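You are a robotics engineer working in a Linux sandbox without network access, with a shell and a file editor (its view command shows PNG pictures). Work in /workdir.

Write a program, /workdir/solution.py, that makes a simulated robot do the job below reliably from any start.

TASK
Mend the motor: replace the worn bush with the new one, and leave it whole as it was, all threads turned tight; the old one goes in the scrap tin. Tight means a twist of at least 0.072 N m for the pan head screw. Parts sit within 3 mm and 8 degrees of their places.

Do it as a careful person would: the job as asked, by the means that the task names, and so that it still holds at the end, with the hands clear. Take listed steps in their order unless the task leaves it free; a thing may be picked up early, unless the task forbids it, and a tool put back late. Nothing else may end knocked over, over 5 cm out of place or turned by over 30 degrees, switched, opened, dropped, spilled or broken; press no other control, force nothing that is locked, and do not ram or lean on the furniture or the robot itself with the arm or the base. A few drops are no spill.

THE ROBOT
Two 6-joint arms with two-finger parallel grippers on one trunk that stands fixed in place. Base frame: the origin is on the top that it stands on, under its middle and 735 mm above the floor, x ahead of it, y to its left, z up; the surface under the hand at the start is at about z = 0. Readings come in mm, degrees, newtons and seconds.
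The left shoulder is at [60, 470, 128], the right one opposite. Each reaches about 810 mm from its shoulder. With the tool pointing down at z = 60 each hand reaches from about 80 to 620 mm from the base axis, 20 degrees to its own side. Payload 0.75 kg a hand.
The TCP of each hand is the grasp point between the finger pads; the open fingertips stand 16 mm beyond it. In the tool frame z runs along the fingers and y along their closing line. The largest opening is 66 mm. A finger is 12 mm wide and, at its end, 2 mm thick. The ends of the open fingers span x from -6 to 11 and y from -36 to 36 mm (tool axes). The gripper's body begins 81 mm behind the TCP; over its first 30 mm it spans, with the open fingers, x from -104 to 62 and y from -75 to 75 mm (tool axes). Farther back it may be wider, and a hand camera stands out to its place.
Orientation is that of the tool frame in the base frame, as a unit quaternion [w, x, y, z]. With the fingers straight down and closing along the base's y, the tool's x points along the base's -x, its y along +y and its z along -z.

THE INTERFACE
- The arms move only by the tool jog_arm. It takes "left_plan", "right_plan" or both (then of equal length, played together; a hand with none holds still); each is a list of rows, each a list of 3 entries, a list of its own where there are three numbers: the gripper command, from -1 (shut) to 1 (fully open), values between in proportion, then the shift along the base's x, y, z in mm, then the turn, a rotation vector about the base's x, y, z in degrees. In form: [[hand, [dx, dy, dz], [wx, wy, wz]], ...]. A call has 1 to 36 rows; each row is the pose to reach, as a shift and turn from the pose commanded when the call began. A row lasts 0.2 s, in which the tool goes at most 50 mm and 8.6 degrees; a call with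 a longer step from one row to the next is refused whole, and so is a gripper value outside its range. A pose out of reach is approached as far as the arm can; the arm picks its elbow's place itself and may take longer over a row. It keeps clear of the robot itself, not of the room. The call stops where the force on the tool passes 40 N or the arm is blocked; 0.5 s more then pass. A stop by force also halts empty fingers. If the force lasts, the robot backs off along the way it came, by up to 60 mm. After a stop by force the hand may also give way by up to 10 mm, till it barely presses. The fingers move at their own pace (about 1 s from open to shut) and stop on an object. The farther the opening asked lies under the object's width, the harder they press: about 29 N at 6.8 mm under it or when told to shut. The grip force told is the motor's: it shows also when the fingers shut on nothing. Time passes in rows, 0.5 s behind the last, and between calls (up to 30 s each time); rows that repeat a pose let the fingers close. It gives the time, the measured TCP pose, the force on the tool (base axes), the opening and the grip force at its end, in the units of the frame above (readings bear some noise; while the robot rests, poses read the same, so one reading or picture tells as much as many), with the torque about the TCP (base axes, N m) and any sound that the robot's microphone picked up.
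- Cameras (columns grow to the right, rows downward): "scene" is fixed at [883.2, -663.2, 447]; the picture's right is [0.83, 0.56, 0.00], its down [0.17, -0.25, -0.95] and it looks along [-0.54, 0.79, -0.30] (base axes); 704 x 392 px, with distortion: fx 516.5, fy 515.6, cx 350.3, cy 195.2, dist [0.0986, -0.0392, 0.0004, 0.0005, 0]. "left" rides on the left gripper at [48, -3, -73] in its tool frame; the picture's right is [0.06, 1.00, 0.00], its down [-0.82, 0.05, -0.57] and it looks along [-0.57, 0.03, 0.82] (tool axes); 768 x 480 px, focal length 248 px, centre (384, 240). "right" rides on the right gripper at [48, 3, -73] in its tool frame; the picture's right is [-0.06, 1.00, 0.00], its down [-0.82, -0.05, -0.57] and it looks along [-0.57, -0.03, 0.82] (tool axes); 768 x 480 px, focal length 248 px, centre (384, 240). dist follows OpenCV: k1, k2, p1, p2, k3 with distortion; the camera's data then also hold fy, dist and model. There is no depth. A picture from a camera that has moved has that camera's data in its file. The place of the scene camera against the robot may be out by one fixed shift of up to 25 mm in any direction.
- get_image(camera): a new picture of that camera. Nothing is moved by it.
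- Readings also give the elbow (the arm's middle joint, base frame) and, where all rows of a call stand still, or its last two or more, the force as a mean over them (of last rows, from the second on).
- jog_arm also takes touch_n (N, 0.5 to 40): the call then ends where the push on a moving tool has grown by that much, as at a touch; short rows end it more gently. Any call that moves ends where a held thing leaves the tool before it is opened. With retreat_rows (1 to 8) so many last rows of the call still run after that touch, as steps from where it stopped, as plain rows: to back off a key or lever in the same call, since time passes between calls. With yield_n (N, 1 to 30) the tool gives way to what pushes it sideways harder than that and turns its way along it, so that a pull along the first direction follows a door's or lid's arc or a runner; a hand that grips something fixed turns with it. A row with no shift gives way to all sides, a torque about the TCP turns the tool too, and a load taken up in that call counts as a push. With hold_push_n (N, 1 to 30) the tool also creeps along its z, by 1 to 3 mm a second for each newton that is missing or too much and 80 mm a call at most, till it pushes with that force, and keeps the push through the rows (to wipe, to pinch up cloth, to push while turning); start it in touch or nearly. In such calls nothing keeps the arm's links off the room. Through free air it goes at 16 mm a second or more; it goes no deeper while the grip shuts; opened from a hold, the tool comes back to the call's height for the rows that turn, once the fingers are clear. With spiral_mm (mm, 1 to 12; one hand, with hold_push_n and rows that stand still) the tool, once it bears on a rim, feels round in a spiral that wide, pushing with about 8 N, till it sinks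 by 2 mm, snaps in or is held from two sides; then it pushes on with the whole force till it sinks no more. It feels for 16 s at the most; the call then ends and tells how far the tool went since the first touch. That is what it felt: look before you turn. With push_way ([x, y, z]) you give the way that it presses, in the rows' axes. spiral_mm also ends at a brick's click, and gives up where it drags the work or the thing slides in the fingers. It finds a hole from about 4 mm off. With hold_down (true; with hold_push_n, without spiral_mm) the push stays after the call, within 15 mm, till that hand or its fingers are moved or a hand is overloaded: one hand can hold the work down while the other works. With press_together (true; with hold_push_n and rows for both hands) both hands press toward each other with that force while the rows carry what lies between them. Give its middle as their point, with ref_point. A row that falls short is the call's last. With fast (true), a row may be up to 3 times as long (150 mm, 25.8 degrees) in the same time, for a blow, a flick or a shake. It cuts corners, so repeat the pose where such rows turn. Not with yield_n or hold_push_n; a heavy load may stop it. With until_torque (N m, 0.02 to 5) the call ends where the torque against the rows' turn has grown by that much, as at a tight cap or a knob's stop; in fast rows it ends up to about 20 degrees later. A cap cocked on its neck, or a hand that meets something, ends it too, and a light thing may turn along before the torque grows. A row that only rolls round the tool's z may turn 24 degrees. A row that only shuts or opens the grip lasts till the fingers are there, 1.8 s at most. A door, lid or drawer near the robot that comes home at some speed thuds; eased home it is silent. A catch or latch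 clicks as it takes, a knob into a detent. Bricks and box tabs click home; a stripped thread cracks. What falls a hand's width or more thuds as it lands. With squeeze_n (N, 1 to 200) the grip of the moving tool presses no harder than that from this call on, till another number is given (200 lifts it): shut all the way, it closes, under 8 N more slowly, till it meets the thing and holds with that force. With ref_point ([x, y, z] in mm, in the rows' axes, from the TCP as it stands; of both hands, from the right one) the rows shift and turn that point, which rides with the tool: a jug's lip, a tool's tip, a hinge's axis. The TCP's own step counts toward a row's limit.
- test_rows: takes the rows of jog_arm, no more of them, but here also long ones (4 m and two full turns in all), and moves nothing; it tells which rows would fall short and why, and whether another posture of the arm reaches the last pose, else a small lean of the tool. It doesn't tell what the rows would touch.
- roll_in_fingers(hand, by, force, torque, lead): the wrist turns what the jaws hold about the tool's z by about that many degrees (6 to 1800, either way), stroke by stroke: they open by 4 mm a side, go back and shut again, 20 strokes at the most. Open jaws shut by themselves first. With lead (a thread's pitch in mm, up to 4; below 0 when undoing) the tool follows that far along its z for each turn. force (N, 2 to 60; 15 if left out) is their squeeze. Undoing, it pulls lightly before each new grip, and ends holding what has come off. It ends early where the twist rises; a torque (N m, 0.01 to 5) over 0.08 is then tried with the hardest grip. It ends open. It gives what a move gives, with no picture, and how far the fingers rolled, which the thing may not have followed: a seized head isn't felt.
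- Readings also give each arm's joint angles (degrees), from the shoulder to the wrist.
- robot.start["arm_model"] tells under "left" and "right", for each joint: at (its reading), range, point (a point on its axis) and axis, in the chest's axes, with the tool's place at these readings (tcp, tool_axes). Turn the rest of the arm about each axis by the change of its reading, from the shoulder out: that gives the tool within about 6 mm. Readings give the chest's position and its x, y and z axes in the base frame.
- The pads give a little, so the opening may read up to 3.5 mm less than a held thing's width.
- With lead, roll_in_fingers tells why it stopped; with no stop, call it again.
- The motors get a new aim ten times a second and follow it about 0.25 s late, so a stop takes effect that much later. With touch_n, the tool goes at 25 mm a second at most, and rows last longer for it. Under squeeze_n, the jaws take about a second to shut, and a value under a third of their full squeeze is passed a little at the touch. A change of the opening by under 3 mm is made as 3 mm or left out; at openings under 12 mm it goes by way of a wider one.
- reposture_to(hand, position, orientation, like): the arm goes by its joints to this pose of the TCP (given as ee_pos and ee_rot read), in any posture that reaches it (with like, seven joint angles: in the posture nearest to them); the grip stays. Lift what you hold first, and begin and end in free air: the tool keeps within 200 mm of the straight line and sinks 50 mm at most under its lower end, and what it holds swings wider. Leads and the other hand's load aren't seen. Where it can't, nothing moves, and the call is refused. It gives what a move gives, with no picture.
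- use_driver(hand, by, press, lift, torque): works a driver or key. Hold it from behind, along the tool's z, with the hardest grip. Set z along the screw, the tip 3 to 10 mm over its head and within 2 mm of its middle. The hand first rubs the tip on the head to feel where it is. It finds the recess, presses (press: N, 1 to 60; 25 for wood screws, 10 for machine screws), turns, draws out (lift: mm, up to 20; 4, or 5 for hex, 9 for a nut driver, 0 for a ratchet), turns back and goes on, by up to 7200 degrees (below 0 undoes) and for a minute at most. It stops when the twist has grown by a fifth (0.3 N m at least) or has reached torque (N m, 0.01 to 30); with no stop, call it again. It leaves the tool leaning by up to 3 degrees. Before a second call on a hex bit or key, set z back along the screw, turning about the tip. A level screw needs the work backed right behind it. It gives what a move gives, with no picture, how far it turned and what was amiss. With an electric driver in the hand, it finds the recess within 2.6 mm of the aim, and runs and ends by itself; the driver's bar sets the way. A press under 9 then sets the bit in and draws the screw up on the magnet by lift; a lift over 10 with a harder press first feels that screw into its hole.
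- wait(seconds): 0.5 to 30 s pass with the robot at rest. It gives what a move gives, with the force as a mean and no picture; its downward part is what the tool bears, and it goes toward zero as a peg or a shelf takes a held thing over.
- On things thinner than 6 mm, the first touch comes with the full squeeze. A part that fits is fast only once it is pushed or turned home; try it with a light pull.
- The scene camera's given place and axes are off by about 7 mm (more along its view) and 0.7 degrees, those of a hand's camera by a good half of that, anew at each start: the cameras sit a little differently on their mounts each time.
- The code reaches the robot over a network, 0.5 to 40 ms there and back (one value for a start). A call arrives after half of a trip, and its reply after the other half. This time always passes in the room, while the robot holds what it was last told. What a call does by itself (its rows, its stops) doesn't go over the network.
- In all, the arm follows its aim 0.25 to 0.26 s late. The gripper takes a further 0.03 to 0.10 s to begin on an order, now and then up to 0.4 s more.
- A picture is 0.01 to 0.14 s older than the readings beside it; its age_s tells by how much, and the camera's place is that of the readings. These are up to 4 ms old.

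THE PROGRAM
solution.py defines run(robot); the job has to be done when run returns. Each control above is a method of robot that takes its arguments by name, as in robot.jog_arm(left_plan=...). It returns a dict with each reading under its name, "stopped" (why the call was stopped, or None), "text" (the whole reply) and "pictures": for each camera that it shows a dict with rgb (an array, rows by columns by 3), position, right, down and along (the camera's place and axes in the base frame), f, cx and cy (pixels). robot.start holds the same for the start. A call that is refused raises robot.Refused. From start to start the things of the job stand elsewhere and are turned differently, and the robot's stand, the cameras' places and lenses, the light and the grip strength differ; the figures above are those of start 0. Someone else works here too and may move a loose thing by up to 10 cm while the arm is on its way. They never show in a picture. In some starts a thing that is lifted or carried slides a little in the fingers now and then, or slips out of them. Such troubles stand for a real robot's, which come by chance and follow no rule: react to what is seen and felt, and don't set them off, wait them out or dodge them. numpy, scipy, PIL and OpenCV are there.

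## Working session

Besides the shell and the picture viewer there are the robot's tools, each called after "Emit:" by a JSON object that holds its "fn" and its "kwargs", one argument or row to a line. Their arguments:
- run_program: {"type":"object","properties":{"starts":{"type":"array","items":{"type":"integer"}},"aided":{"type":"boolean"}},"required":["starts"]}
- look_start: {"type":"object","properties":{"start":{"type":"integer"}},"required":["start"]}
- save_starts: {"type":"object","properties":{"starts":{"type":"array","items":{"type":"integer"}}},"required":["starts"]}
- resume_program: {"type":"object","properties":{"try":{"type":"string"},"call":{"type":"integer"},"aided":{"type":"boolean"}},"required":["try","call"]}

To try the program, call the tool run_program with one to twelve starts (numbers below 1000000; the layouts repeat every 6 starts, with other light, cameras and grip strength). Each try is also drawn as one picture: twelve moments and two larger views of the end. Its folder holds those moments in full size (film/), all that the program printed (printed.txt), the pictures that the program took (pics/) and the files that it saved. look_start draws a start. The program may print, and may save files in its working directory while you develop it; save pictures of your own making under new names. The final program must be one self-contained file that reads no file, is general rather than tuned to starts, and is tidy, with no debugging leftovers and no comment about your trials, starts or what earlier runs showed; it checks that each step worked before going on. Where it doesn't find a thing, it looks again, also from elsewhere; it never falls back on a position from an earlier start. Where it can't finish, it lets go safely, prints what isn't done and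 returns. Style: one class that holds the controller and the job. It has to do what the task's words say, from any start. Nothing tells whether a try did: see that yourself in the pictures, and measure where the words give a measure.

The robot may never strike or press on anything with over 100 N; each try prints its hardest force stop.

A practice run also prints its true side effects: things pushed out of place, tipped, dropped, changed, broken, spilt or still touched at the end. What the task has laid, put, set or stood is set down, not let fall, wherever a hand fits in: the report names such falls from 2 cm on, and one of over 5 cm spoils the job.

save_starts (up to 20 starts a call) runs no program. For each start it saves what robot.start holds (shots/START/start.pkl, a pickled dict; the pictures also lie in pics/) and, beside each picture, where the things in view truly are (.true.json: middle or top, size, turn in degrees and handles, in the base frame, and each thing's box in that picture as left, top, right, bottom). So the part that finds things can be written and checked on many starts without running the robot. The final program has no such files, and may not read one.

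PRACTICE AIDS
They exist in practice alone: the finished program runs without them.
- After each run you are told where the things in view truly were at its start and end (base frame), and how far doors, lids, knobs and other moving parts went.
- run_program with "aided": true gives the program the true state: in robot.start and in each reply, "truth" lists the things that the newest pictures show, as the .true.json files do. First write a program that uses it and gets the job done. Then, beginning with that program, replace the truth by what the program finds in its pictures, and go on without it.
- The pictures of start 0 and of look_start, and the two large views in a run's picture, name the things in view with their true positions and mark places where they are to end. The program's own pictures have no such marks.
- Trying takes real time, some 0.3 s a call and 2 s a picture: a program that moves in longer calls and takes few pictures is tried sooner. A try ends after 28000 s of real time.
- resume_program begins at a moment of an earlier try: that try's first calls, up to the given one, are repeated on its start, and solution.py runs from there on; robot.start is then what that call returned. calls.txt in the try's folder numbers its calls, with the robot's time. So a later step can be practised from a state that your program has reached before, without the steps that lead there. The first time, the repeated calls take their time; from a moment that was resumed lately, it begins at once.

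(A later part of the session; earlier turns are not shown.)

View /tmp/a.png

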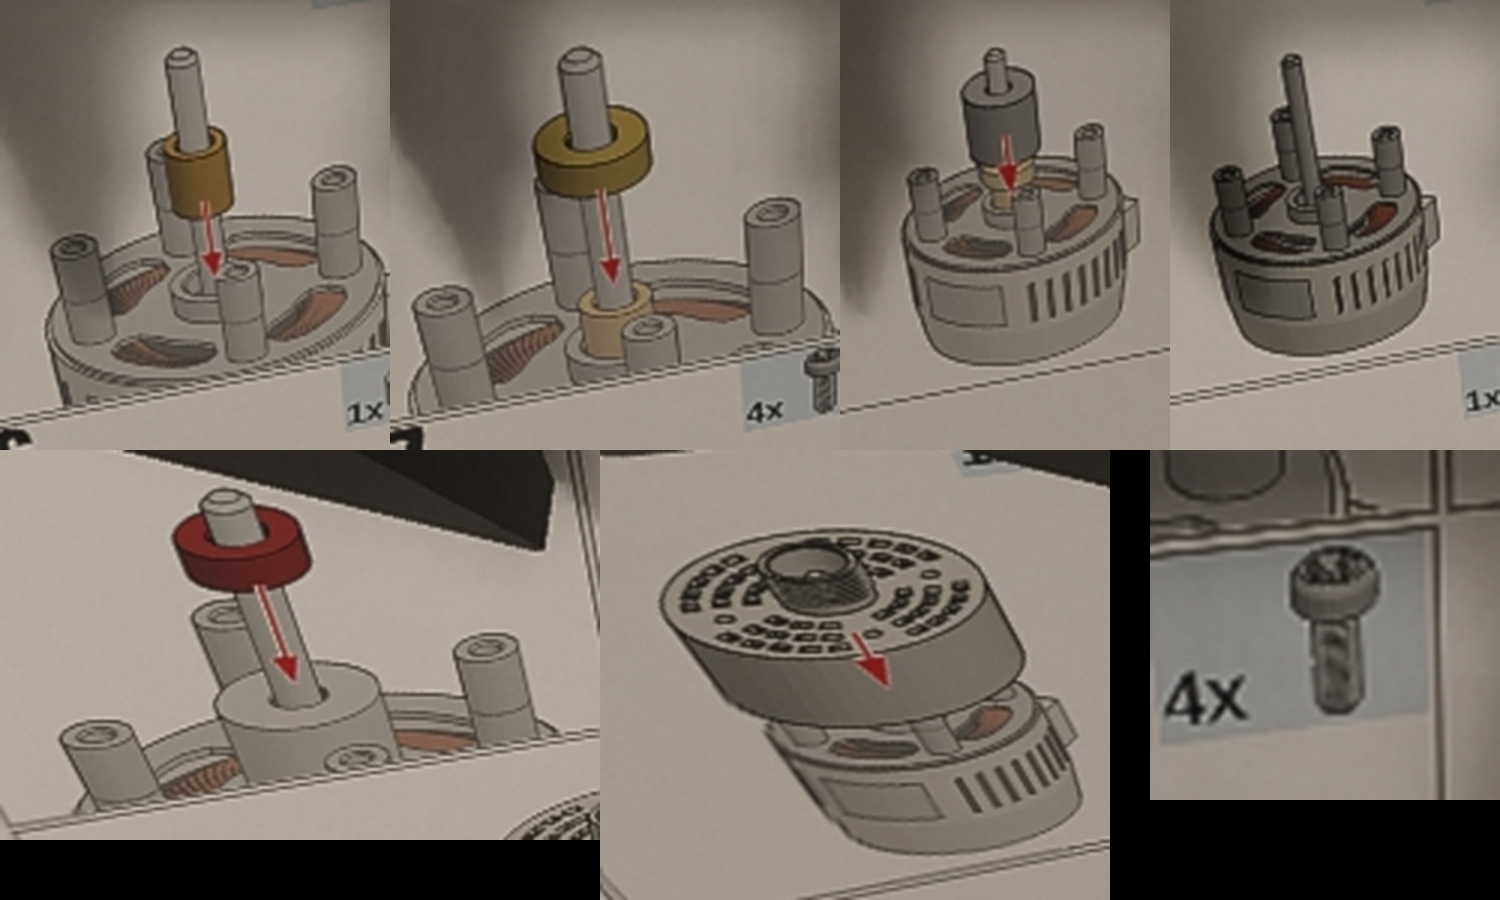

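```bash
cd /workdir
cat > dev/base1.py <<'EOF'
import numpy as np, cv2, os, json, pickle, time
from scipy.spatial.transform import Rotation as Rot
np.set_printoptions(precision=2,suppress=True,linewidth=200)
def q2R(q): return Rot.from_quat([q[1],q[2],q[3],q[0]]).as_matrix()
def R2q(R):
    x,y,z,w=Rot.from_matrix(R).as_quat(); return [float(w),float(x),float(y),float(z)]
DOWN=np.diag([-1.,1.,-1.])
def Rz(a): return Rot.from_euler('z',a,degrees=True).as_matrix()
def Ry(a): return Rot.from_euler('y',a,degrees=True).as_matrix()
def Rx(a): return Rot.from_euler('x',a,degrees=True).as_matrix()
SH={'left':np.array([60,470,128.]),'right':np.array([60,-470,128.])}
def ori(h,p,tilt=0,roll=0):
    u=np.array(p[:2])-SH[h][:2]
    return Rz(np.degrees(np.arctan2(u[1],u[0])))@Ry(-tilt)@DOWN@Rz(roll)
def reach(h,p,R): return np.linalg.norm(np.array(p)-199.7*R[:,2]-SH[h])
class D:
    def __init__(s,robot):
        s.r=robot; s.o=robot.start; s.log=[]
        s.cmd={h:(np.array(s.o[h+'_ee_pos'],float),q2R(s.o[h+'_ee_rot'])) for h in ('left','right')}
        s.g={'left':1.,'right':1.}; s.quiet=False
    def show(s,h,tag=''):
        o=s.o; p,R=s.cmd[h]
        s.log.append(dict(tag=tag,h=h,cmd=(p.copy(),R.copy()),o={k:v for k,v in o.items() if k!='pictures'}))
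        e=Rot.from_matrix(q2R(o[h+'_ee_rot'])@R.T).as_rotvec(degrees=True)
        if not s.quiet: print(tag,'t',o['t'],h,o[h+'_ee_pos'],'err',np.round(np.array(o[h+'_ee_pos'])-p,1),np.round(e,1),'F',o[h+'_ft_force'],'gap',o[h+'_finger_gap'],o[h+'_gripper_force'],o[h+'_joint angles'],o['stopped'])
    def move(s,h,p,R=None,g=None,v=30.,w=8.,hold=0,**kw):
        p0,R0=s.cmd[h]; p=np.array(p,float); R=R0 if R is None else R
        if reach(h,p,R)>604: print('REACH',reach(h,p,R))
        if g is not None: s.g[h]=g
        rv=Rot.from_matrix(R@R0.T).as_rotvec(degrees=True)
        n=max(1,int(np.ceil(max(np.linalg.norm(p-p0)/v,np.linalg.norm(rv)/w))))
        rows=[[s.g[h],((p-p0)*k/n).tolist(),(rv*k/n).tolist()] for k in range(1,n+1)]
        rows+=[rows[-1]]*hold
        s.o=s.r.jog_arm(**{h+'_plan':rows},**kw); s.cmd[h]=(p,R); s.show(h,'move'); return s.o
    def pic(s,c,tag=''):
        o=s.r.get_image(camera=c)
        s.log.append(dict(tag='pic',name=tag,cam=c,pic=o['pictures'][c],truth=o.get('truth'),o={k:v for k,v in s.o.items() if k!='pictures'}))
        return o['pictures'][c]
    def save(s): pickle.dump(s.log,open('log.pkl','wb'))
EOF
cat dev/base1.py > solution.py; cat >> solution.py <<'EOF'
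def run(robot):
    t0=time.time()
    d=D(robot); d.quiet=True
    d.move('left',[350,300,280],DOWN)
    h='right'
    for p,t,r in (([430,-50,200],14,0),([455,-25,190],22,0),([405,-75,190],10,0),([430,-50,190],12,60),([430,-50,190],12,120),([430,-50,190],12,165),([410,-70,190],22,165),([430,-50,190],12,80),([430,-50,190],12,-60),([430,-50,190],12,-120),([430,-50,240],20,-60),([430,-50,240],20,0)):
        d.move(h,p,ori(h,p,t,r)); d.pic(h,'cap')
    p=np.array([430,-50,190.]); R=ori(h,p,14,0)
    d.move(h,p,R)
    for g in (0.5,0,-0.5,-0.75,-1,1):
        d.move(h,p,R,g=g,hold=3); d.pic(h,'fing')
    print(time.time()-t0)
    rng=np.random.default_rng(0)
    for ax in range(3):
        for s in list(range(1,9))+list(range(7,-9,-1))+list(range(-7,1)):
            dp=np.zeros(3); dp[ax]=1.5*s
            d.move(h,p+Rz(49)@dp,R)
    for k in range(40):
        d.move(h,p+rng.uniform(-10,10,3),Rot.from_rotvec(rng.uniform(-3,3,3),degrees=True).as_matrix()@R)
    print(time.time()-t0)
    d.move(h,[400,-250,200],DOWN)
    d.pic(h,'board')
    for p in ([380,-420,90],[450,-420,90],[520,-420,90]):
        d.move(h,p,DOWN); d.pic(h,'blocks')
    d.move(h,[400,-250,200],DOWN)
    d.move(h,[400,-20,220],ori(h,[400,-20],20,90))
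    d.move('left',[400,120,230],ori('left',[400,120],50,0))
    d.pic('left','fingers')
    d.move(h,[400,-20,220],ori(h,[400,-20],20,0),g=-.6)
    d.pic('left','fingers')
    d.move(h,[400,-20,220],ori(h,[400,-20],20,-90),g=-.6)
    d.pic('left','fingers')
    d.save(); print(time.time()-t0)
EOF
```

```text
(no output)
```

Emit:
{"fn": "run_program", "kwargs": {
  "starts": [0],
  "aided": true
}}

```text
start 0: the program ran to its end; ended at 155 s after 190 calls; force stops 0; side effects: none; picture: runs/004_start0/film.png
truly, at the start (base frame, mm): new bush middle [480.0, 100.0, 22.0], turned 90.0 degrees; vented end cap middle [430.0, -50.0, 104.0], turned 90.0 degrees; pan head screw middle [405.0, -75.0, 110.0], turned 90.0 degrees; pan head screw middle [455.0, -75.0, 110.0], turned 90.0 degrees; pan head screw middle [455.0, -25.0, 110.0], turned 90.0 degrees; scrap tin top [390.0, 250.0, 16.0], turned 90.0 degrees; motor leaflet middle [170.0, -113.0, 133.0], turned 88.0 degrees; customer motor middle [415.0, -50.0, 87.0], turned 90.0 degrees; motor service board middle [460.0, -50.0, 19.0], turned 90.0 degrees; scrap tin middle [390.0, 250.0, 23.0], turned 90.0 degrees; service screwdriver middle [560.0, 240.0, 27.0], turned -90.0 degrees
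truly, at the end (base frame, mm): new bush middle [480.0, 100.0, 22.0], turned 90.0 degrees; oil slinger middle [430.0, -50.0, 114.0], turned 90.0 degrees; vented end cap middle [430.0, -50.0, 104.0], turned 90.0 degrees; bush retainer middle [430.0, -50.0, 95.0], turned 90.0 degrees; pan head screw middle [405.0, -25.0, 110.0], turned 90.0 degrees; pan head screw middle [405.0, -75.0, 110.0], turned 90.0 degrees; pan head screw middle [455.0, -75.0, 110.0], turned 90.0 degrees; pan head screw middle [455.0, -25.0, 110.0], turned 90.0 degrees; scrap tin top [390.0, 250.0, 16.0], turned 90.0 degrees; customer motor middle [415.0, -50.0, 87.0], turned 90.0 degrees; motor service board middle [460.0, -50.0, 19.0], turned 90.0 degrees; scrap tin middle [390.0, 250.0, 23.0], turned 90.0 degrees; motor leaflet middle [170.0, -113.0, 133.0], turned 88.0 degrees; service screwdriver middle [560.0, 240.0, 27.0], turned -90.0 degrees
25.523072242736816
71.51490330696106
83.11721515655518
```

```bash
cd /workdir; cat > dev/view.py <<'EOF'
import pickle,sys,numpy as np,cv2,glob
def load(run):
    d=glob.glob(f'/workdir/runs/{int(run):03d}_*')[0] if str(run).isdigit() else run
    return pickle.load(open(d+'/log.pkl','rb'))
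def pics(run,name=None): return [e for e in load(run) if e['tag']=='pic' and (name is None or e['name']==name)]
def sheet(ims,cols,out='/tmp/a.png',crop=None,s=1,labels=None):
    L=[]
    for i,im in enumerate(ims):
        if crop: im=im[crop[1]:crop[3],crop[0]:crop[2]]
        if s!=1: im=cv2.resize(im,None,fx=s,fy=s,interpolation=cv2.INTER_CUBIC if s>1 else cv2.INTER_AREA)
        im=np.ascontiguousarray(im)
        cv2.putText(im,str(labels[i] if labels else i),(4,14),0,0.45,(0,255,0),1)
        L.append(im)
    h=max(i.shape[0] for i in L); w=max(i.shape[1] for i in L)
    W=np.zeros((h*((len(L)+cols-1)//cols),w*min(cols,len(L)),3),np.uint8)
    for i,im in enumerate(L): W[(i//cols)*h:(i//cols)*h+im.shape[0],(i%cols)*w:(i%cols)*w+im.shape[1]]=im
    cv2.imwrite(out,W[:,:,::-1])
EOF
cd dev; python3 -c "
from view import *
sheet([e['pic']['rgb'] for e in pics(4,'cap')],4,crop=(200,0,570,290))
sheet([e['pic']['rgb'] for e in pics(4,'fingers')+pics(4,'board')+pics(4,'blocks')[:2]],3,out='/tmp/b.png',crop=(130,0,640,330))
"
```

```text
(no output)
```

View /tmp/a.png

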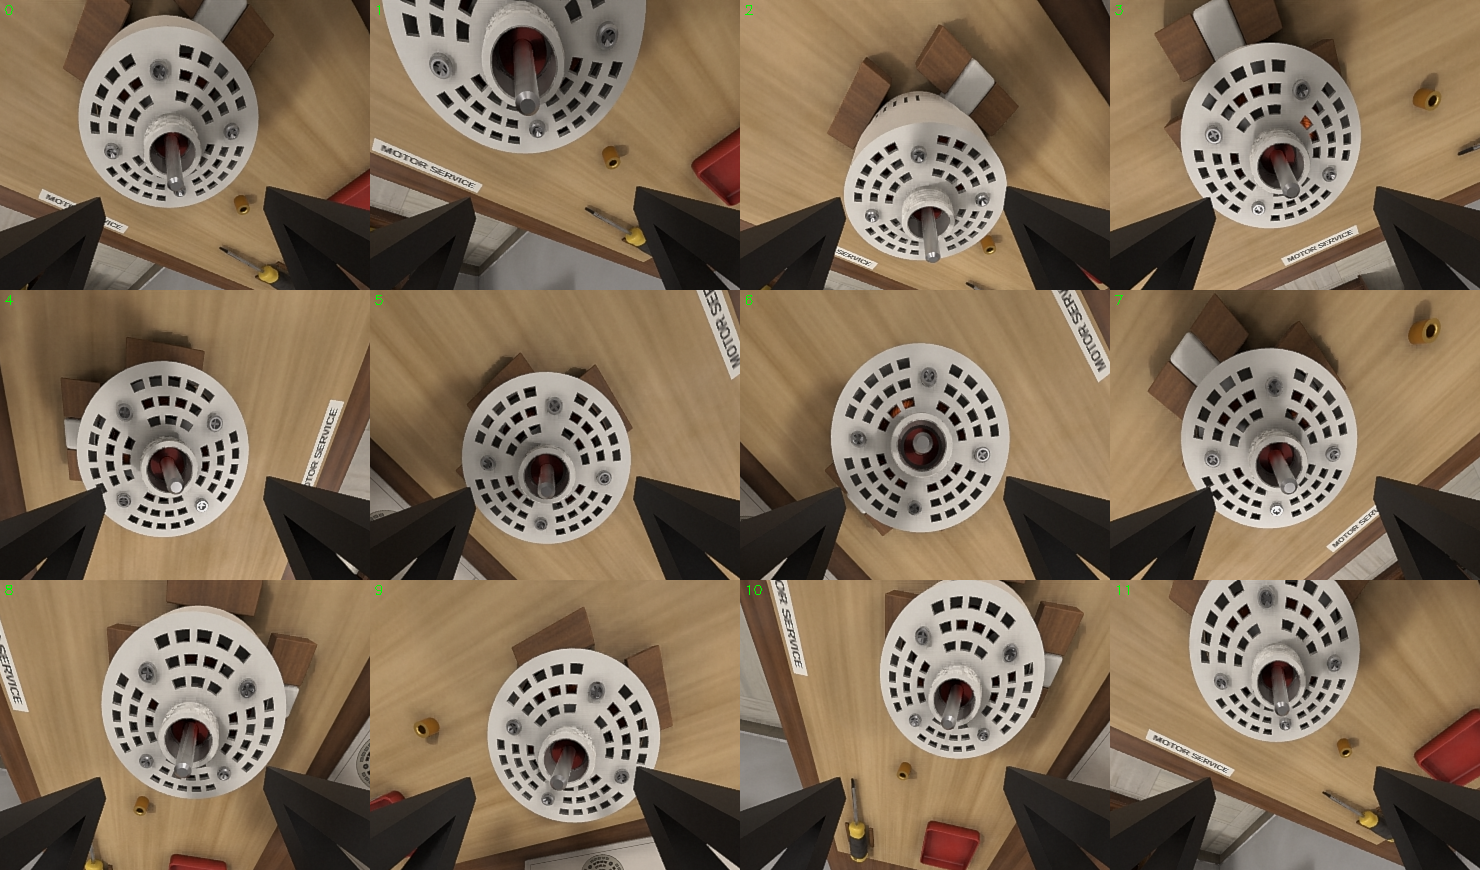

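View /tmp/b.png

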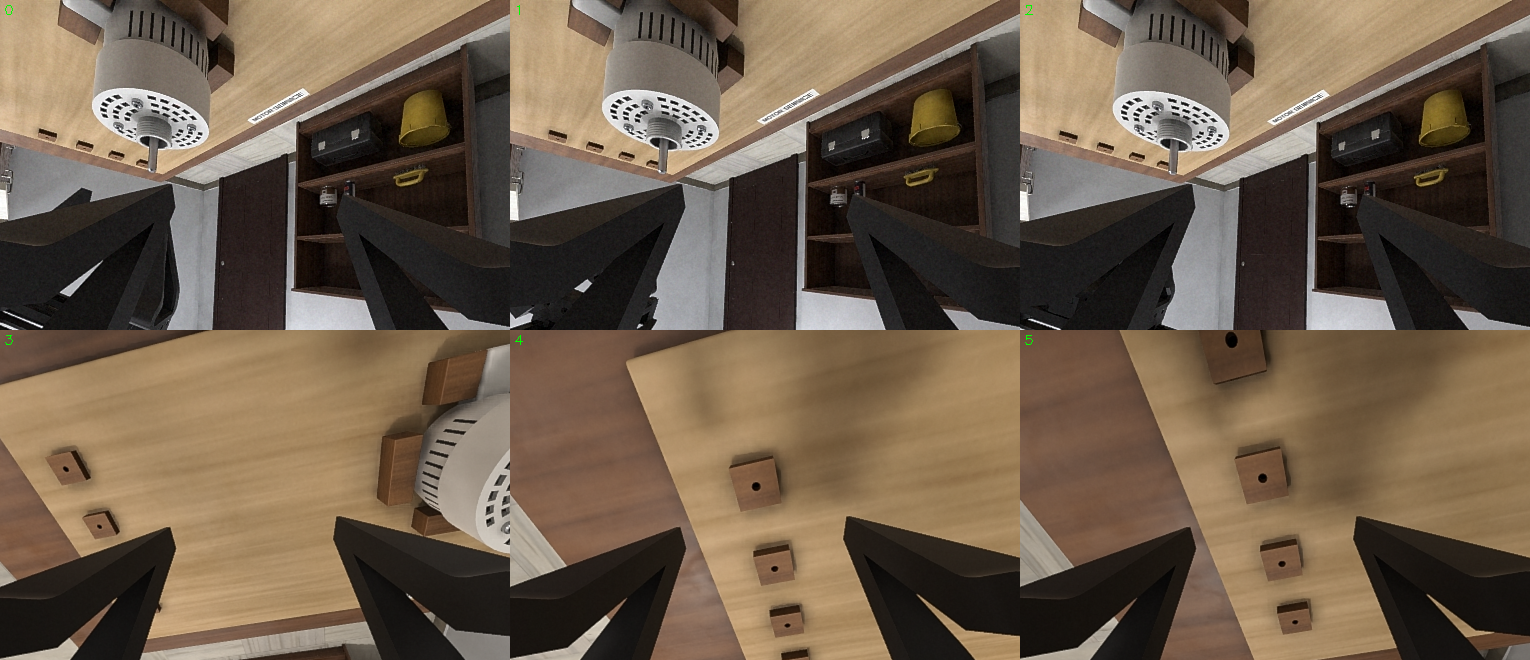

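```bash
cd /workdir/dev; cat > an1.py <<'EOF'
from view import *; from base1 import *; import kin
K=kin.load()['right']
L=[e for e in load(4) if e['tag']=='move' and e['h']=='right']
prev=None
for i,e in enumerate(L):
    o=e['o']; p,R=e['cmd']; q=np.array(o['right_joint angles'])[[0,1,3,4,5,6]]
    qc,_=K.ik(p,R,q)
    er=Rot.from_matrix(q2R(o['right_ee_rot'])@R.T).as_rotvec(degrees=True)
    if i<19 or (19<=i<52 and i%2==0) or 116<i<127 or i>152: print(i,o['right_ee_pos'],np.array(o['right_ee_pos'])-p,er,'dq',q-qc,'F',o['right_ft_force'],o['right_finger_gap'])
EOF
python3 an1.py
```

```text
0 [425.9, -51.3, 196.4] [-4.1 -1.3 -3.6] [0.04 1.55 0.01] dq [-0.22 -0.1   0.69  1.2   0.36 -0.06] F [-4.5, -4.7, -1.5] 66.0
1 [450.6, -25.6, 190.2] [-4.4 -0.6  0.2] [0.06 1.26 0.59] dq [-0.11 -0.11  0.04  1.3   0.84 -0.56] F [-2.4, -2.0, -1.1] 66.0
2 [406.1, -75.8, 179.7] [  1.1  -0.8 -10.3] [-0.27  1.69  0.04] dq [-0.57  1.16 -0.09  1.2   0.29 -0.56] F [3.6, 2.8, -0.5] 66.0
3 [430.0, -54.3, 188.5] [ 0.  -4.3 -1.5] [-0.23 -0.1   0.05] dq [-0.2  -0.84  1.79 -0.24 -0.77 -0.34] F [-4.9, -5.1, -2.3] 66.0
4 [429.9, -53.6, 188.3] [-0.1 -3.6 -1.7] [-1.57 -0.4   0.12] dq [ 0.21  0.11 -0.01 -1.24  0.82 -0.12] F [-4.6, -5.6, -1.5] 66.0
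5 [430.0, -53.7, 187.9] [ 0.  -3.7 -2.1] [-2.32  0.2  -0.02] dq [ 0.3   1.36 -2.19 -1.42  2.78 -0.03] F [-1.6, -2.0, -0.3] 66.0
6 [412.4, -71.0, 180.9] [ 2.4 -1.  -9.1] [-3.03  1.1  -0.3 ] dq [ 0.31  2.41 -2.59 -1.52  3.22  0.78] F [3.4, 4.4, 0.1] 66.0
7 [428.6, -52.6, 187.8] [-1.4 -2.6 -2.2] [-0.35 -0.02 -0.85] dq [ 0.1  -0.62  1.46 -0.45 -0.54  0.97] F [-4.2, -5.8, -2.2] 66.0
8 [426.8, -50.2, 188.3] [-3.2 -0.2 -1.7] [-0.63  2.47  0.16] dq [-0.33  1.82 -3.11  1.54  3.37 -0.17] F [-4.3, -5.4, -2.2] 66.0
9 [430.8, -51.9, 188.3] [ 0.8 -1.9 -1.7] [-1.72  2.06 -0.45] dq [-0.32  2.97 -5.31  0.34  4.97  0.24] F [2.5, 1.8, 1.3] 66.0
10 [430.6, -47.8, 225.8] [  0.6   2.2 -14.2] [-1.6   3.12  0.95] dq [-0.53  3.5  -3.87  1.64  3.75 -1.07] F [4.8, 4.7, 1.0] 66.0
11 [431.7, -48.4, 228.6] [  1.7   1.6 -11.4] [-0.59  1.73  0.77] dq [-0.52  1.65 -0.97  1.3   0.88 -1.06] F [5.1, 6.0, 1.9] 66.0
12 [429.1, -51.4, 190.8] [-0.9 -1.4  0.8] [0.5  0.97 0.41] dq [-0.52 -0.06 -0.09  1.2   0.51 -0.76] F [-0.7, -1.8, 0.2] 66.0
13 [428.8, -51.2, 190.5] [-1.2 -1.2  0.5] [0.56 1.12 0.42] dq [-0.52 -0.06 -0.09  1.3   0.51 -0.76] F [-1.2, -1.4, 0.5] 50.0
14 [428.8, -51.1, 190.3] [-1.2 -1.1  0.3] [0.51 1.23 0.43] dq [-0.52 -0.06 -0.09  1.4   0.51 -0.76] F [-0.7, -0.7, 0.7] 33.0
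15 [429.1, -51.6, 190.0] [-0.9 -1.6  0. ] [0.3  1.13 0.41] dq [-0.52  0.04 -0.09  1.3   0.51 -0.76] F [-1.2, -1.9, -0.1] 17.0
16 [429.7, -51.0, 187.4] [-0.3 -1.  -2.6] [0.5  0.97 0.41] dq [-0.52  0.04  0.51  1.3  -0.19 -0.76] F [1.9, 2.0, 0.7] 8.0
17 [428.9, -51.3, 187.0] [-1.1 -1.3 -3. ] [0.36 1.29 0.42] dq [-0.52  0.04  0.41  1.4   0.11 -0.76] F [-1.7, -2.4, -1.1] 0.0
18 [428.9, -51.2, 186.9] [-1.1 -1.2 -3.1] [0.36 1.29 0.42] dq [-0.52  0.04  0.51  1.4   0.11 -0.76] F [0.9, 0.6, 1.2] 66.0
20 [430.0, -50.0, 187.4] [-1.97 -2.26 -2.6 ] [0.41 1.18 0.42] dq [-0.52 -0.36  1.07  1.4  -0.15 -0.76] F [-5.6, -4.6, -2.0] 66.0
22 [432.2, -47.5, 187.6] [-1.74 -2.03 -2.4 ] [0.41 1.18 0.42] dq [-0.53 -0.3   0.9   1.4  -0.04 -0.76] F [-4.7, -5.0, -2.1] 66.0
24 [434.2, -45.4, 187.4] [-1.7  -2.19 -2.6 ] [0.36 1.29 0.42] dq [-0.53 -0.28  0.92  1.4   0.02 -0.76] F [-5.1, -5.5, -2.8] 66.0
26 [436.3, -43.0, 187.4] [-1.57 -2.06 -2.6 ] [0.41 1.18 0.42] dq [-0.53 -0.2   0.82  1.4  -0.06 -0.77] F [-5.0, -5.4, -2.5] 66.0
28 [436.4, -43.1, 184.5] [ 0.5   0.11 -5.5 ] [0.21 1.34 0.42] dq [-0.53  0.82 -0.48  1.4   0.32 -0.76] F [3.8, 3.1, 1.8] 66.0
30 [435.0, -44.4, 176.4] [  1.06   1.07 -13.6 ] [-0.4   1.83  0.47] dq [-0.53  1.6  -0.4   1.4   0.26 -0.76] F [6.1, 6.3, 1.9] 66.0
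32 [432.3, -47.7, 177.3] [  0.33   0.04 -12.7 ] [-0.25  1.77  0.48] dq [-0.52  1.14  0.17  1.4   0.05 -0.76] F [4.7, 6.9, 2.4] 66.0
34 [430.6, -49.8, 177.7] [  0.6   0.2 -12.3] [-0.33  1.99  0.38] dq [-0.52  1.34 -0.19  1.4   0.31 -0.76] F [6.1, 6.1, 1.7] 66.0
36 [428.3, -52.2, 177.3] [  0.27   0.06 -12.7 ] [-0.18  1.93  0.39] dq [-0.52  1.22  0.2   1.4  -0.07 -0.76] F [4.0, 6.4, 0.4] 66.0
38 [426.5, -54.1, 177.5] [  0.44   0.43 -12.5 ] [-0.18  1.93  0.39] dq [-0.52  1.28 -0.05  1.4   0.13 -0.75] F [4.5, 5.0, 2.3] 66.0
40 [424.3, -56.6, 177.7] [  0.2    0.19 -12.3 ] [-0.18  1.93  0.39] dq [-0.51  1.21  0.15  1.4   0.1  -0.75] F [5.1, 5.9, 0.7] 66.0
42 [422.7, -58.4, 178.4] [  0.57   0.66 -11.6 ] [-0.18  1.93  0.39] dq [-0.51  1.32 -0.21  1.4   0.25 -0.75] F [4.9, 6.1, 1.2] 66.0
44 [422.4, -58.8, 180.1] [-1.7  -2.01 -9.9 ] [-0.18  1.93  0.39] dq [-0.51  0.51  0.85  1.4   0.1  -0.75] F [-1.7, -1.8, -1.9] 66.0
46 [423.9, -57.0, 188.1] [-2.16 -2.47 -1.9 ] [0.31 1.39 0.43] dq [-0.52 -0.22  0.75  1.4   0.13 -0.75] F [-4.9, -4.5, -2.3] 66.0
48 [426.2, -54.5, 187.8] [-1.83 -2.24 -2.2 ] [0.36 1.29 0.42] dq [-0.52 -0.28  0.8   1.4   0.13 -0.76] F [-4.5, -4.0, -2.4] 66.0
50 [427.5, -53.4, 187.9] [-2.5 -3.4 -2.1] [0.31 1.39 0.43] dq [-0.52 -0.56  1.21  1.4   0.01 -0.76] F [-3.7, -4.6, -2.4] 66.0
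117 [432.9, -58.8, 192.8] [-4.25  0.53 -1.79] [ 0.66  1.42 -0.18] dq [-0.2  -0.36  0.89  1.43 -0.09  0.32] F [-4.5, -4.5, -2.1] 66.0
118 [426.4, -50.4, 168.7] [  0.41   1.15 -11.87] [-0.35  2.04  0.53] dq [-0.44  1.74 -0.83  1.39  0.88 -0.8 ] F [5.2, 6.9, 0.9] 66.0
119 [431.6, -52.0, 188.1] [ -0.71   0.33 -11.84] [-0.58  1.67 -0.19] dq [-0.22  1.13  0.17  0.79  0.29  0.1 ] F [6.5, 5.7, 1.8] 66.0
120 [435.6, -54.5, 176.2] [ 1.83 -2.28 -6.5 ] [-0.05  1.72  0.36] dq [-0.77  0.82 -0.44  1.52  0.78 -1.13] F [3.6, 2.8, 1.1] 66.0
121 [429.2, -45.1, 196.5] [-0.52 -2.89 -2.18] [0.19 1.46 0.48] dq [-0.7  -0.02  0.39  1.46  0.35 -0.92] F [-3.5, -4.5, -2.8] 66.0
122 [431.2, -52.2, 177.4] [ -0.69   1.04 -10.43] [-0.72  1.7   0.05] dq [-0.21  1.57 -0.91  0.8   1.03 -0.09] F [4.2, 4.4, 1.3] 66.0
123 [420.5, -46.8, 194.2] [-1.18 -3.45 -1.54] [0.48 1.02 0.59] dq [-0.67 -0.74  1.55  1.36 -0.52 -1.01] F [-4.8, -5.8, -1.9] 66.0
124 [425.7, -54.5, 177.9] [ -1.02   2.49 -11.11] [-0.43  2.24  0.05] dq [-0.27  1.78 -1.11  1.47  1.08 -0.26] F [4.9, 5.7, 1.2] 66.0
125 [424.9, -57.0, 176.1] [-3.19 -0.97 -5.72] [0.   1.62 0.36] dq [-0.25  0.28  0.46  1.27  0.38 -0.6 ] F [-1.8, -2.8, -1.9] 66.0
126 [423.2, -44.1, 185.7] [-0.79 -2.94 -1.6 ] [0.18 1.53 0.16] dq [-0.61 -0.05  0.25  1.35  0.56 -0.53] F [-4.5, -3.9, -1.7] 66.0
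153 [430.4, -54.4, 191.7] [-3.07 -0.76 -2.52] [0.06 1.43 0.16] dq [-0.24  0.17  0.02  1.24  0.75 -0.34] F [-4.0, -4.4, -3.5] 66.0
154 [424.3, -50.1, 170.8] [  2.45  -1.68 -13.14] [-0.45  1.71 -0.3 ] dq [-0.69  1.33  0.03  1.1   0.18 -0.3 ] F [5.3, 6.5, 1.3] 66.0
155 [398.6, -247.3, 196.0] [-1.4  2.7 -4. ] [0.34 0.23 0.69] dq [ 0.22  0.19  0.56  0.37 -0.68 -0.54] F [3.7, 2.0, 0.2] 66.0
156 [377.2, -419.5, 93.5] [-2.8  0.5  3.5] [0.69 0.46 0.  ] dq [-0.26 -0.56 -0.16  0.89  1.08 -0.61] F [3.5, 1.0, -0.3] 66.0
157 [442.4, -418.5, 92.3] [-7.6  1.5  2.3] [0.8  0.34 0.11] dq [-0.08 -1.24  1.29  0.89  0.2  -0.54] F [-3.1, 0.0, -0.6] 66.0
158 [513.7, -419.4, 90.8] [-6.3  0.6  0.8] [0.8  0.57 0.  ] dq [-0.19 -0.9   1.36  0.89 -0.1  -0.54] F [-3.9, 0.4, -1.1] 66.0
159 [399.2, -252.1, 193.1] [-0.8 -2.1 -6.9] [-0.11  1.26  0.46] dq [-0.48  0.59  0.56  0.57  0.02 -0.84] F [0.9, 1.4, -2.3] 66.0
160 [398.2, -24.5, 218.9] [-1.8 -4.5 -1.1] [-0.84  0.    0.34] dq [ 0.   -0.64  1.18 -0.45  0.16 -0.32] F [-3.4, -3.7, -2.1] 66.0
161 [396.4, -20.7, 217.6] [-3.6 -0.7 -2.4] [ 0.05  1.4  -0.11] dq [-0.13 -0.06  0.31  1.1   0.5   0.14] F [-2.5, -2.8, -1.1] 12.7
162 [397.9, -21.0, 218.5] [-2.1 -1.  -1.5] [-1.52  2.64 -0.1 ] dq [-0.34  2.32 -4.23  1.15  4.61  0.02] F [-4.2, -5.0, -2.7] 12.7
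```

```bash
cd /workdir/dev; python3 -c "
from view import *
P=pics(4,'cap')
sheet([P[6]['pic']['rgb'][40:260,270:490],P[1]['pic']['rgb'][0:220,270:490]],2,s=3.4)
sheet([e['pic']['rgb'] for e in pics(4,'fing')],3,out='/tmp/b.png',crop=(270,130,500,290),s=2.2)
"
```

```text
(no output)
```

View /tmp/a.png

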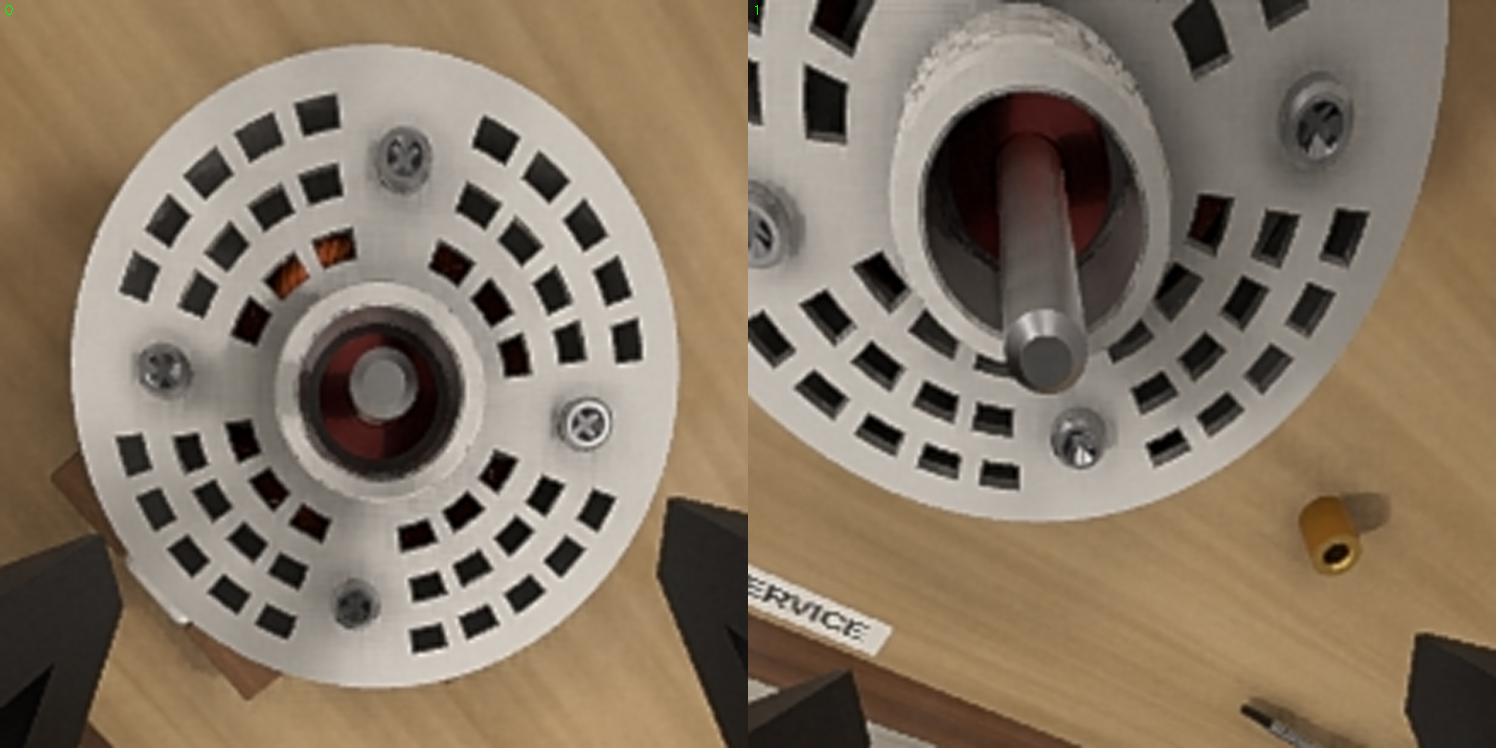

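View /tmp/b.png

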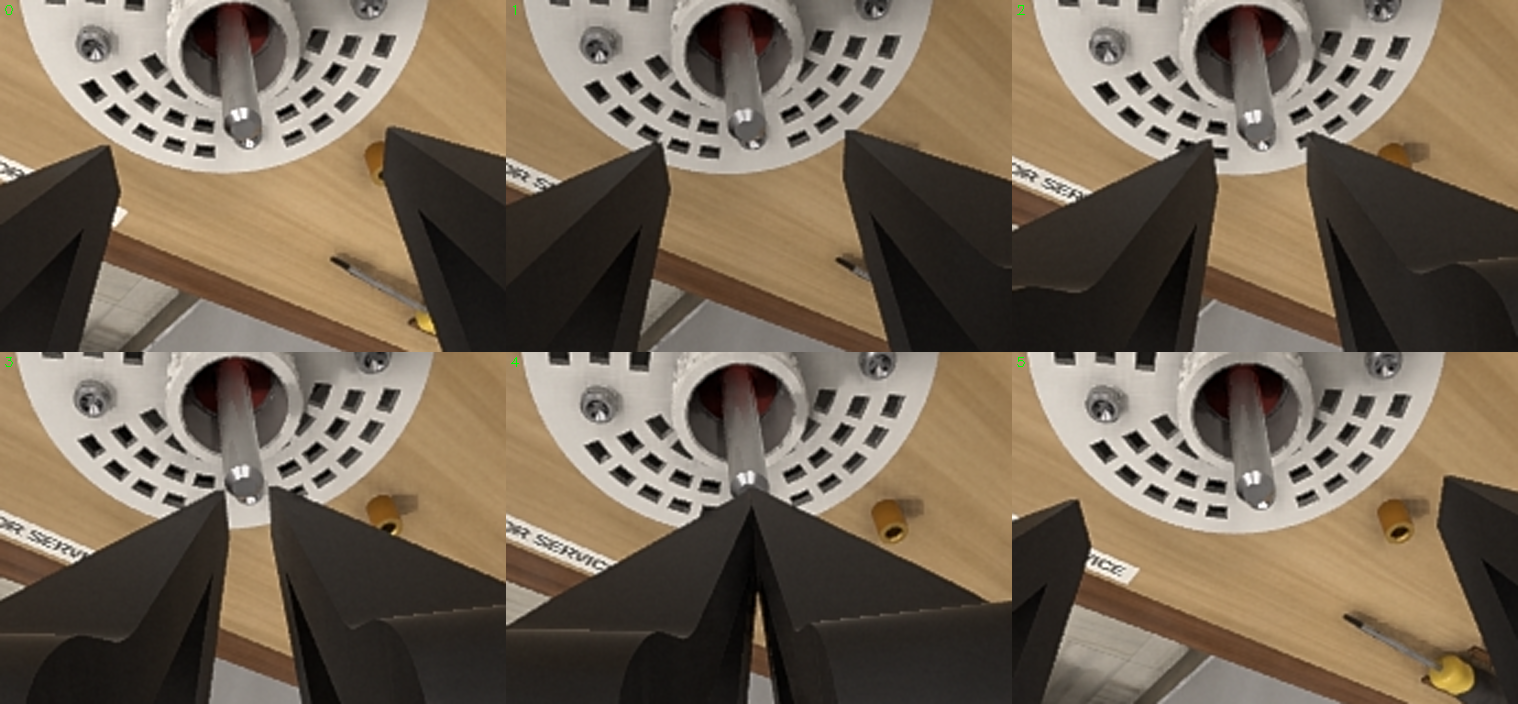

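```bash
cd /workdir/dev; cat > an2.py <<'EOF'
from view import *; from base1 import *
from scipy.optimize import least_squares
def camR(p): return np.array([p['right'],p['down'],p['along']]).T
def proj(C,R,X,f=247.6): 
    Y=(X-C)@R; return Y[...,:2]/Y[...,2:]*f+[383.5,239.5]
def back(C,R,uv,z,f=247.6):
    d=np.c_[(uv-[383.5,239.5])/f,np.ones(len(uv))]@R.T; return C+d*((z-C[2])/d[:,2])[:,None]
def vents(rgb):
    g=cv2.GaussianBlur(rgb.astype(np.float32).min(2),(0,0),.5)
    bg=cv2.morphologyEx(g,cv2.MORPH_CLOSE,cv2.getStructuringElement(cv2.MORPH_ELLIPSE,(25,25)))
    m=((g<0.62*bg)&(bg>110)).astype(np.uint8)
    n,lab,st,ce=cv2.connectedComponentsWithStats(m,connectivity=4)
    return np.array([ce[i] for i in range(1,n) if 15<st[i,4]<500 and st[i,4]>0.45*st[i,2]*st[i,3]])
def model(par):
    r1,r2,r3,a1,a2,a3=par; P=[]
    for s in range(4):
        for r,a,n in((r1,a1,3),(r2,a2,4),(r3,a3,5)):
            for k in range(n):
                t=np.radians(90*s+(k-(n-1)/2)*a); P.append([430+r*np.cos(t),-50+r*np.sin(t),115])
    return np.array(P)
par=np.array([24.5,33.5,43,22,16.5,13.5])
def match(pic,par):
    C=pic['position'].copy(); R=camR(pic); uv=vents(pic['rgb']); X=back(C,R,uv,115); M=model(par)
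    best=(0,)
    for a in np.arange(-14,14.1,1.5):
      for sc in (.9,.95,1,1.05,1.1):
        Mr=(M-[430,-50,115])@Rz(a).T*sc
        d=(X[:,None,:2]-Mr[None,:,:2]).reshape(-1,2)-[430,-50]
        H=np.histogram2d(d[:,0],d[:,1],bins=60,range=[[-30,30],[-30,30]])[0]
        H=cv2.GaussianBlur(H,(0,0),1.0); i=np.unravel_index(H.argmax(),H.shape)
        if H.max()>best[0]: best=(H.max(),Mr+[430+i[0]-29.5,-50+i[1]-29.5,115])
    pr=proj(C,R,best[1])
    for th in (6,4,3,2):
        D_=np.linalg.norm(pr[:,None]-uv[None],axis=2); j=D_.argmin(1); ok=D_.min(1)<th
        def res(x): return (proj(C+x[:3],Rot.from_rotvec(x[3:]).as_matrix()@R,M[ok])-uv[j[ok]]).ravel()
        x=least_squares(res,np.zeros(6),loss='soft_l1',f_scale=.5).x
        pr=proj(C+x[:3],Rot.from_rotvec(x[3:]).as_matrix()@R,M)
    return np.where(ok)[0],uv[j[ok]],x
if __name__=='__main__':
  P=[e for e in pics(4) if e['name'] in('cap','fing')]
  for rep in range(2):
    Ms=[match(e['pic'],par) for e in P]
    def res(z):
        M=model(np.r_[z[:2],43,z[2:5]]); out=[]
        for k,(e,m) in enumerate(zip(P,Ms)):
            x=z[6+6*k:12+6*k]; out.append((proj(e['pic']['position']+x[:3],Rot.from_rotvec(x[3:]).as_matrix()@camR(e['pic']),M[m[0]],z[5])-m[1]).ravel())
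        return np.concatenate(out)
    s=least_squares(res,np.r_[par[:2],par[3:],247.6,np.concatenate([m[2] for m in Ms])],loss='soft_l1',f_scale=.3); z=s.x
    par=np.r_[z[:2],43,z[2:5]]; print(par,z[5],np.sqrt(np.mean(s.fun**2)))
  for k,(e,m) in enumerate(zip(P,Ms)):
    x=z[6+6*k:12+6*k]; print(k,len(m[0]),x[:3],np.degrees(x[3:]),e['o']['right_joint angles'])
  # rim radius and screws
  for k in (5,6):
    e=P[k]; x=z[6+6*k:12+6*k]; C=e['pic']['position']+x[:3]; R=Rot.from_rotvec(x[3:]).as_matrix()@camR(e['pic'])
    rr=np.arange(48,56,.1); a=np.radians(np.arange(0,360,5))
    X=np.stack([430+rr[None]*np.cos(a)[:,None],-50+rr[None]*np.sin(a)[:,None],115+0*rr[None]*a[:,None]],-1)
    uv=proj(C,R,X,z[5]).astype(np.float32); v=cv2.remap(e['pic']['rgb'][:,:,2].astype(np.float32),uv[...,0],uv[...,1],cv2.INTER_LINEAR)
    print('rim',np.percentile(rr[np.gradient(cv2.GaussianBlur(v,(9,1),0),axis=1).argmin(1)],[20,50,80]))
EOF
python3 an2.py
```

```text
[24.18 33.59 43.   21.99 15.43 13.01] 247.9930073610075 0.1945385759331013
[24.18 33.59 43.   21.99 15.41 13.  ] 248.02986478492917 0.19409774735303087
0 45 [-4.78  2.73  1.93] [ 1.46  2.37 -7.73] [48.4, 33.4, 0.0, 47.9, 1.2, 85.7, -0.1]
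1 27 [-4.83  1.78  1.91] [ 2.22  3.21 -7.32] [48.3, 35.3, 0.0, 47.5, 1.3, 76.0, -0.6]
2 43 [-4.82  2.99  1.94] [ 1.18  1.82 -7.88] [48.3, 28.4, 0.0, 59.0, 1.2, 84.0, -0.6]
3 45 [2.19 4.47 3.32] [ 1.6   2.22 -7.63] [48.4, 34.4, 0.0, 47.6, -0.2, 86.2, 59.6]
4 48 [ 7.06 -0.28  3.4 ] [ 1.68  1.85 -7.64] [48.8, 35.3, 0.0, 45.9, -1.2, 87.7, 119.8]
5 48 [ 6.72 -5.08  1.88] [ 1.5   1.74 -7.7 ] [48.9, 36.5, 0.0, 43.8, -1.4, 89.6, 164.9]
6 46 [ 7.64 -4.93  2.47] [ 2.15  2.84 -7.66] [49.1, 22.0, 0.0, 70.8, -1.5, 68.2, 165.7]
7 45 [4.76 3.53 3.97] [ 1.63  2.2  -7.75] [48.7, 34.6, 0.0, 47.3, -0.4, 86.4, 80.9]
8 41 [-6.22 -4.09 -0.1 ] [ 1.21  2.02 -7.69] [48.3, 37.0, 0.0, 42.8, 1.5, 90.3, -60.2]
9 47 [-1.12 -8.38 -0.24] [ 1.13  1.75 -7.68] [48.3, 38.1, 0.0, 40.7, 0.3, 91.8, -119.8]
10 44 [-5.73 -3.75 -1.16] [ 1.65  2.77 -7.38] [48.1, 32.8, 0.0, 43.9, 1.6, 86.7, -61.1]
11 44 [-4.38  2.54  1.37] [ 1.92  2.97 -7.37] [48.1, 31.0, 0.0, 46.7, 1.3, 83.9, -1.1]
12 45 [-4.57  2.92  2.03] [ 1.47  2.45 -7.68] [48.1, 33.0, 0.0, 49.8, 1.3, 83.6, -0.8]
13 45 [-4.64  2.91  2.07] [ 1.45  2.44 -7.67] [48.1, 33.0, 0.0, 49.8, 1.4, 83.6, -0.8]
14 41 [-4.59  2.67  1.81] [ 1.6   2.42 -7.65] [48.1, 33.1, 0.0, 49.8, 1.3, 83.6, -0.8]
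15 41 [-4.49  2.59  2.02] [ 1.54  2.44 -7.67] [48.1, 33.1, 0.0, 50.4, 1.3, 82.9, -0.8]
16 42 [-4.78  2.43  1.85] [ 1.56  2.4  -7.7 ] [48.1, 33.1, 0.0, 50.3, 1.4, 83.2, -0.8]
17 43 [-4.57  2.7   2.13] [ 1.44  2.47 -7.71] [48.1, 33.1, 0.0, 50.4, 1.4, 83.2, -0.8]
rim [51.4 51.5 51.6]
rim [51.4 51.5 51.6]
```

```bash
cd /workdir/dev; cat > an3.py <<'EOF'
from an2 import *; import kin
K=kin.load()['right']
par=np.array([24.5,34,43.5,22,15.4,13])
P=[e for e in pics(4) if e['name'] in('cap','fing')]
Ms=[match(e['pic'],par) for e in P]; M=model(par)
# nominal camera in tool
T=[];Q=[]
for e in P:
    q=np.array(e['o']['right_joint angles'])[[0,1,3,4,5,6]]
    p=np.array(e['o']['right_ee_pos']); R=q2R(e['o']['right_ee_rot'])
    T.append(np.r_[R.T@(e['pic']['position']-p),Rot.from_matrix(R.T@camR(e['pic'])).as_rotvec()])
T=np.array(T); print(T.mean(0),T.std(0)); t0=T.mean(0); Rc=Rot.from_rotvec(t0[3:]).as_matrix()
for e in P:
    q=np.array(e['o']['right_joint angles'])[[0,1,3,4,5,6]]
    R=camR(e['pic'])@Rc.T; p=e['pic']['position']-R@t0[:3]
    q2,err=K.ik(p,R,q); Q.append(q2)
def pose(z,q):
    p,R=K.fk(q+z[:6]); return p+R@(t0[:3]+z[6:9])+z[12:15],R@Rot.from_rotvec(z[9:12],degrees=True).as_matrix()@Rc
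def res(z):
    out=[z[:6]/5,z[6:9]/3,z[9:12]/.4,z[12:15]/2]
    for q,m in zip(Q,Ms):
        C,R=pose(z,q); out.append((proj(C,R,M[m[0]])-m[1]).ravel()/.3/3)
    return np.concatenate(out)
s=least_squares(res,np.zeros(15),loss='soft_l1'); print(s.x,np.sqrt(np.mean(s.fun[15:]**2))*.9)
for e,q,m in zip(P,Q,Ms):
    C,R=pose(s.x,q); x=m[2]; Ct=e['pic']['position']+x[:3]; Rt=Rot.from_rotvec(x[3:]).as_matrix()@camR(e['pic'])
    tip=Rc.T@(np.array([0,0,16])-t0[:3])
    print(Ct+Rt@tip-C-R@tip,Rot.from_matrix(Rt@R.T).as_rotvec(degrees=True),q, 'tip true-read',Ct+Rt@tip-(e['pic']['position']+camR(e['pic'])@tip))
EOF
python3 an3.py
```

```text
[ 47.58   2.84 -72.36  -0.47  -0.5    1.57] [0.26 0.28 0.23 0.   0.   0.  ]
[-0.5   0.23 -0.21  1.09  0.19  7.49  1.34  0.31 -2.18 -0.05 -0.02  0.02 -1.17 -0.65  1.84] 0.27686240388706246
[-0.18  0.01  0.04] [-0.08 -0.02 -0.09] [48.43 33.36 47.97  1.19 85.7  -0.14] tip true-read [-2.13 -2.04  2.75]
[-0.06 -0.17  0.19] [-0.01  0.04  0.02] [48.28 35.25 47.57  1.27 75.96 -0.6 ] tip true-read [-1.85 -2.69  2.49]
[-0.18 -0.12 -0.13] [-0.03 -0.14 -0.02] [48.26 28.39 59.02  1.24 83.97 -0.63] tip true-read [-2.19 -1.83  2.84]
[ 0.11 -0.03 -0.26] [-0.    0.11  0.07] [48.4  34.38 47.53 -0.12 86.21 59.64] tip true-read [-1.78 -0.7   2.62]
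[ 0.04 -0.13  0.26] [ 0.1  -0.1   0.08] [ 48.83  35.35  45.85  -1.19  87.64 119.87] tip true-read [-0.65 -0.21  3.28]
[-0.06  0.15  0.15] [ 0.02 -0.08  0.03] [ 48.84  36.5   43.77  -1.36  89.55 164.91] tip true-read [ 0.19 -0.4   3.19]
[0.15 0.11 0.38] [-0.05  0.14  0.03] [ 49.05  21.92  70.94  -1.44  68.02 165.66] tip true-read [ 0.37 -0.65  3.66]
[ 0.27 -0.03  0.24] [ 0.04  0.16 -0.04] [48.71 34.6  47.32 -0.38 86.38 80.84] tip true-read [-1.27 -0.35  3.19]
[-0.32  0.08 -0.07] [ 0.   -0.09 -0.  ] [ 48.3   37.04  42.66   1.44  90.4  -60.25] tip true-read [-1.1  -2.74  2.71]
[-0.23  0.18  0.06] [-0.11 -0.17  0.02] [  48.29   38.11   40.66    0.32   91.79 -119.79] tip true-read [ 0.18 -2.07  2.96]
[-0.08  0.21 -0.12] [-0.08 -0.02  0.04] [ 48.13  32.67  44.     1.6   86.57 -61.08] tip true-read [-0.89 -2.75  2.45]
[ 0.2   0.08 -0.13] [-0.04  0.06  0.02] [48.14 30.99 46.78  1.34 83.86 -1.09] tip true-read [-1.76 -2.13  2.38]
[0.06 0.23 0.05] [-0.12 -0.   -0.03] [48.13 32.97 49.88  1.35 83.54 -0.82] tip true-read [-1.87 -1.86  2.74]
[-0.    0.22  0.07] [-0.12 -0.02 -0.01] [48.13 33.01 49.88  1.45 83.54 -0.82] tip true-read [-1.92 -1.87  2.78]
[ 0.03  0.18 -0.05] [ 0.01 -0.02  0.01] [48.12 33.01 49.91  1.28 83.59 -0.82] tip true-read [-1.9  -1.91  2.65]
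[ 0.16 -0.01  0.08] [-0.06 -0.01 -0.02] [48.16 33.04 50.41  1.28 82.86 -0.79] tip true-read [-1.76 -2.11  2.76]
[-0.1  -0.12 -0.06] [-0.02 -0.04 -0.04] [48.15 33.12 50.27  1.36 83.23 -0.81] tip true-read [-2.02 -2.21  2.65]
[ 0.02 -0.03  0.06] [-0.13  0.05 -0.04] [48.15 33.12 50.31  1.37 83.17 -0.81] tip true-read [-1.9  -2.12  2.76]
```

```bash
cd /workdir
cd dev; python3 -c "
from view import *
ims=[]
for e in pics(4,'blocks')[:1]+pics(4,'board')[:1]:
    g=(255*(e['pic']['rgb']/255.)**.6).astype(np.uint8)
    ims+= [g[180:240,270:320],g[175:235,450:500]]
sheet(ims,4,s=7.5)
"
```

```text
(no output)
```

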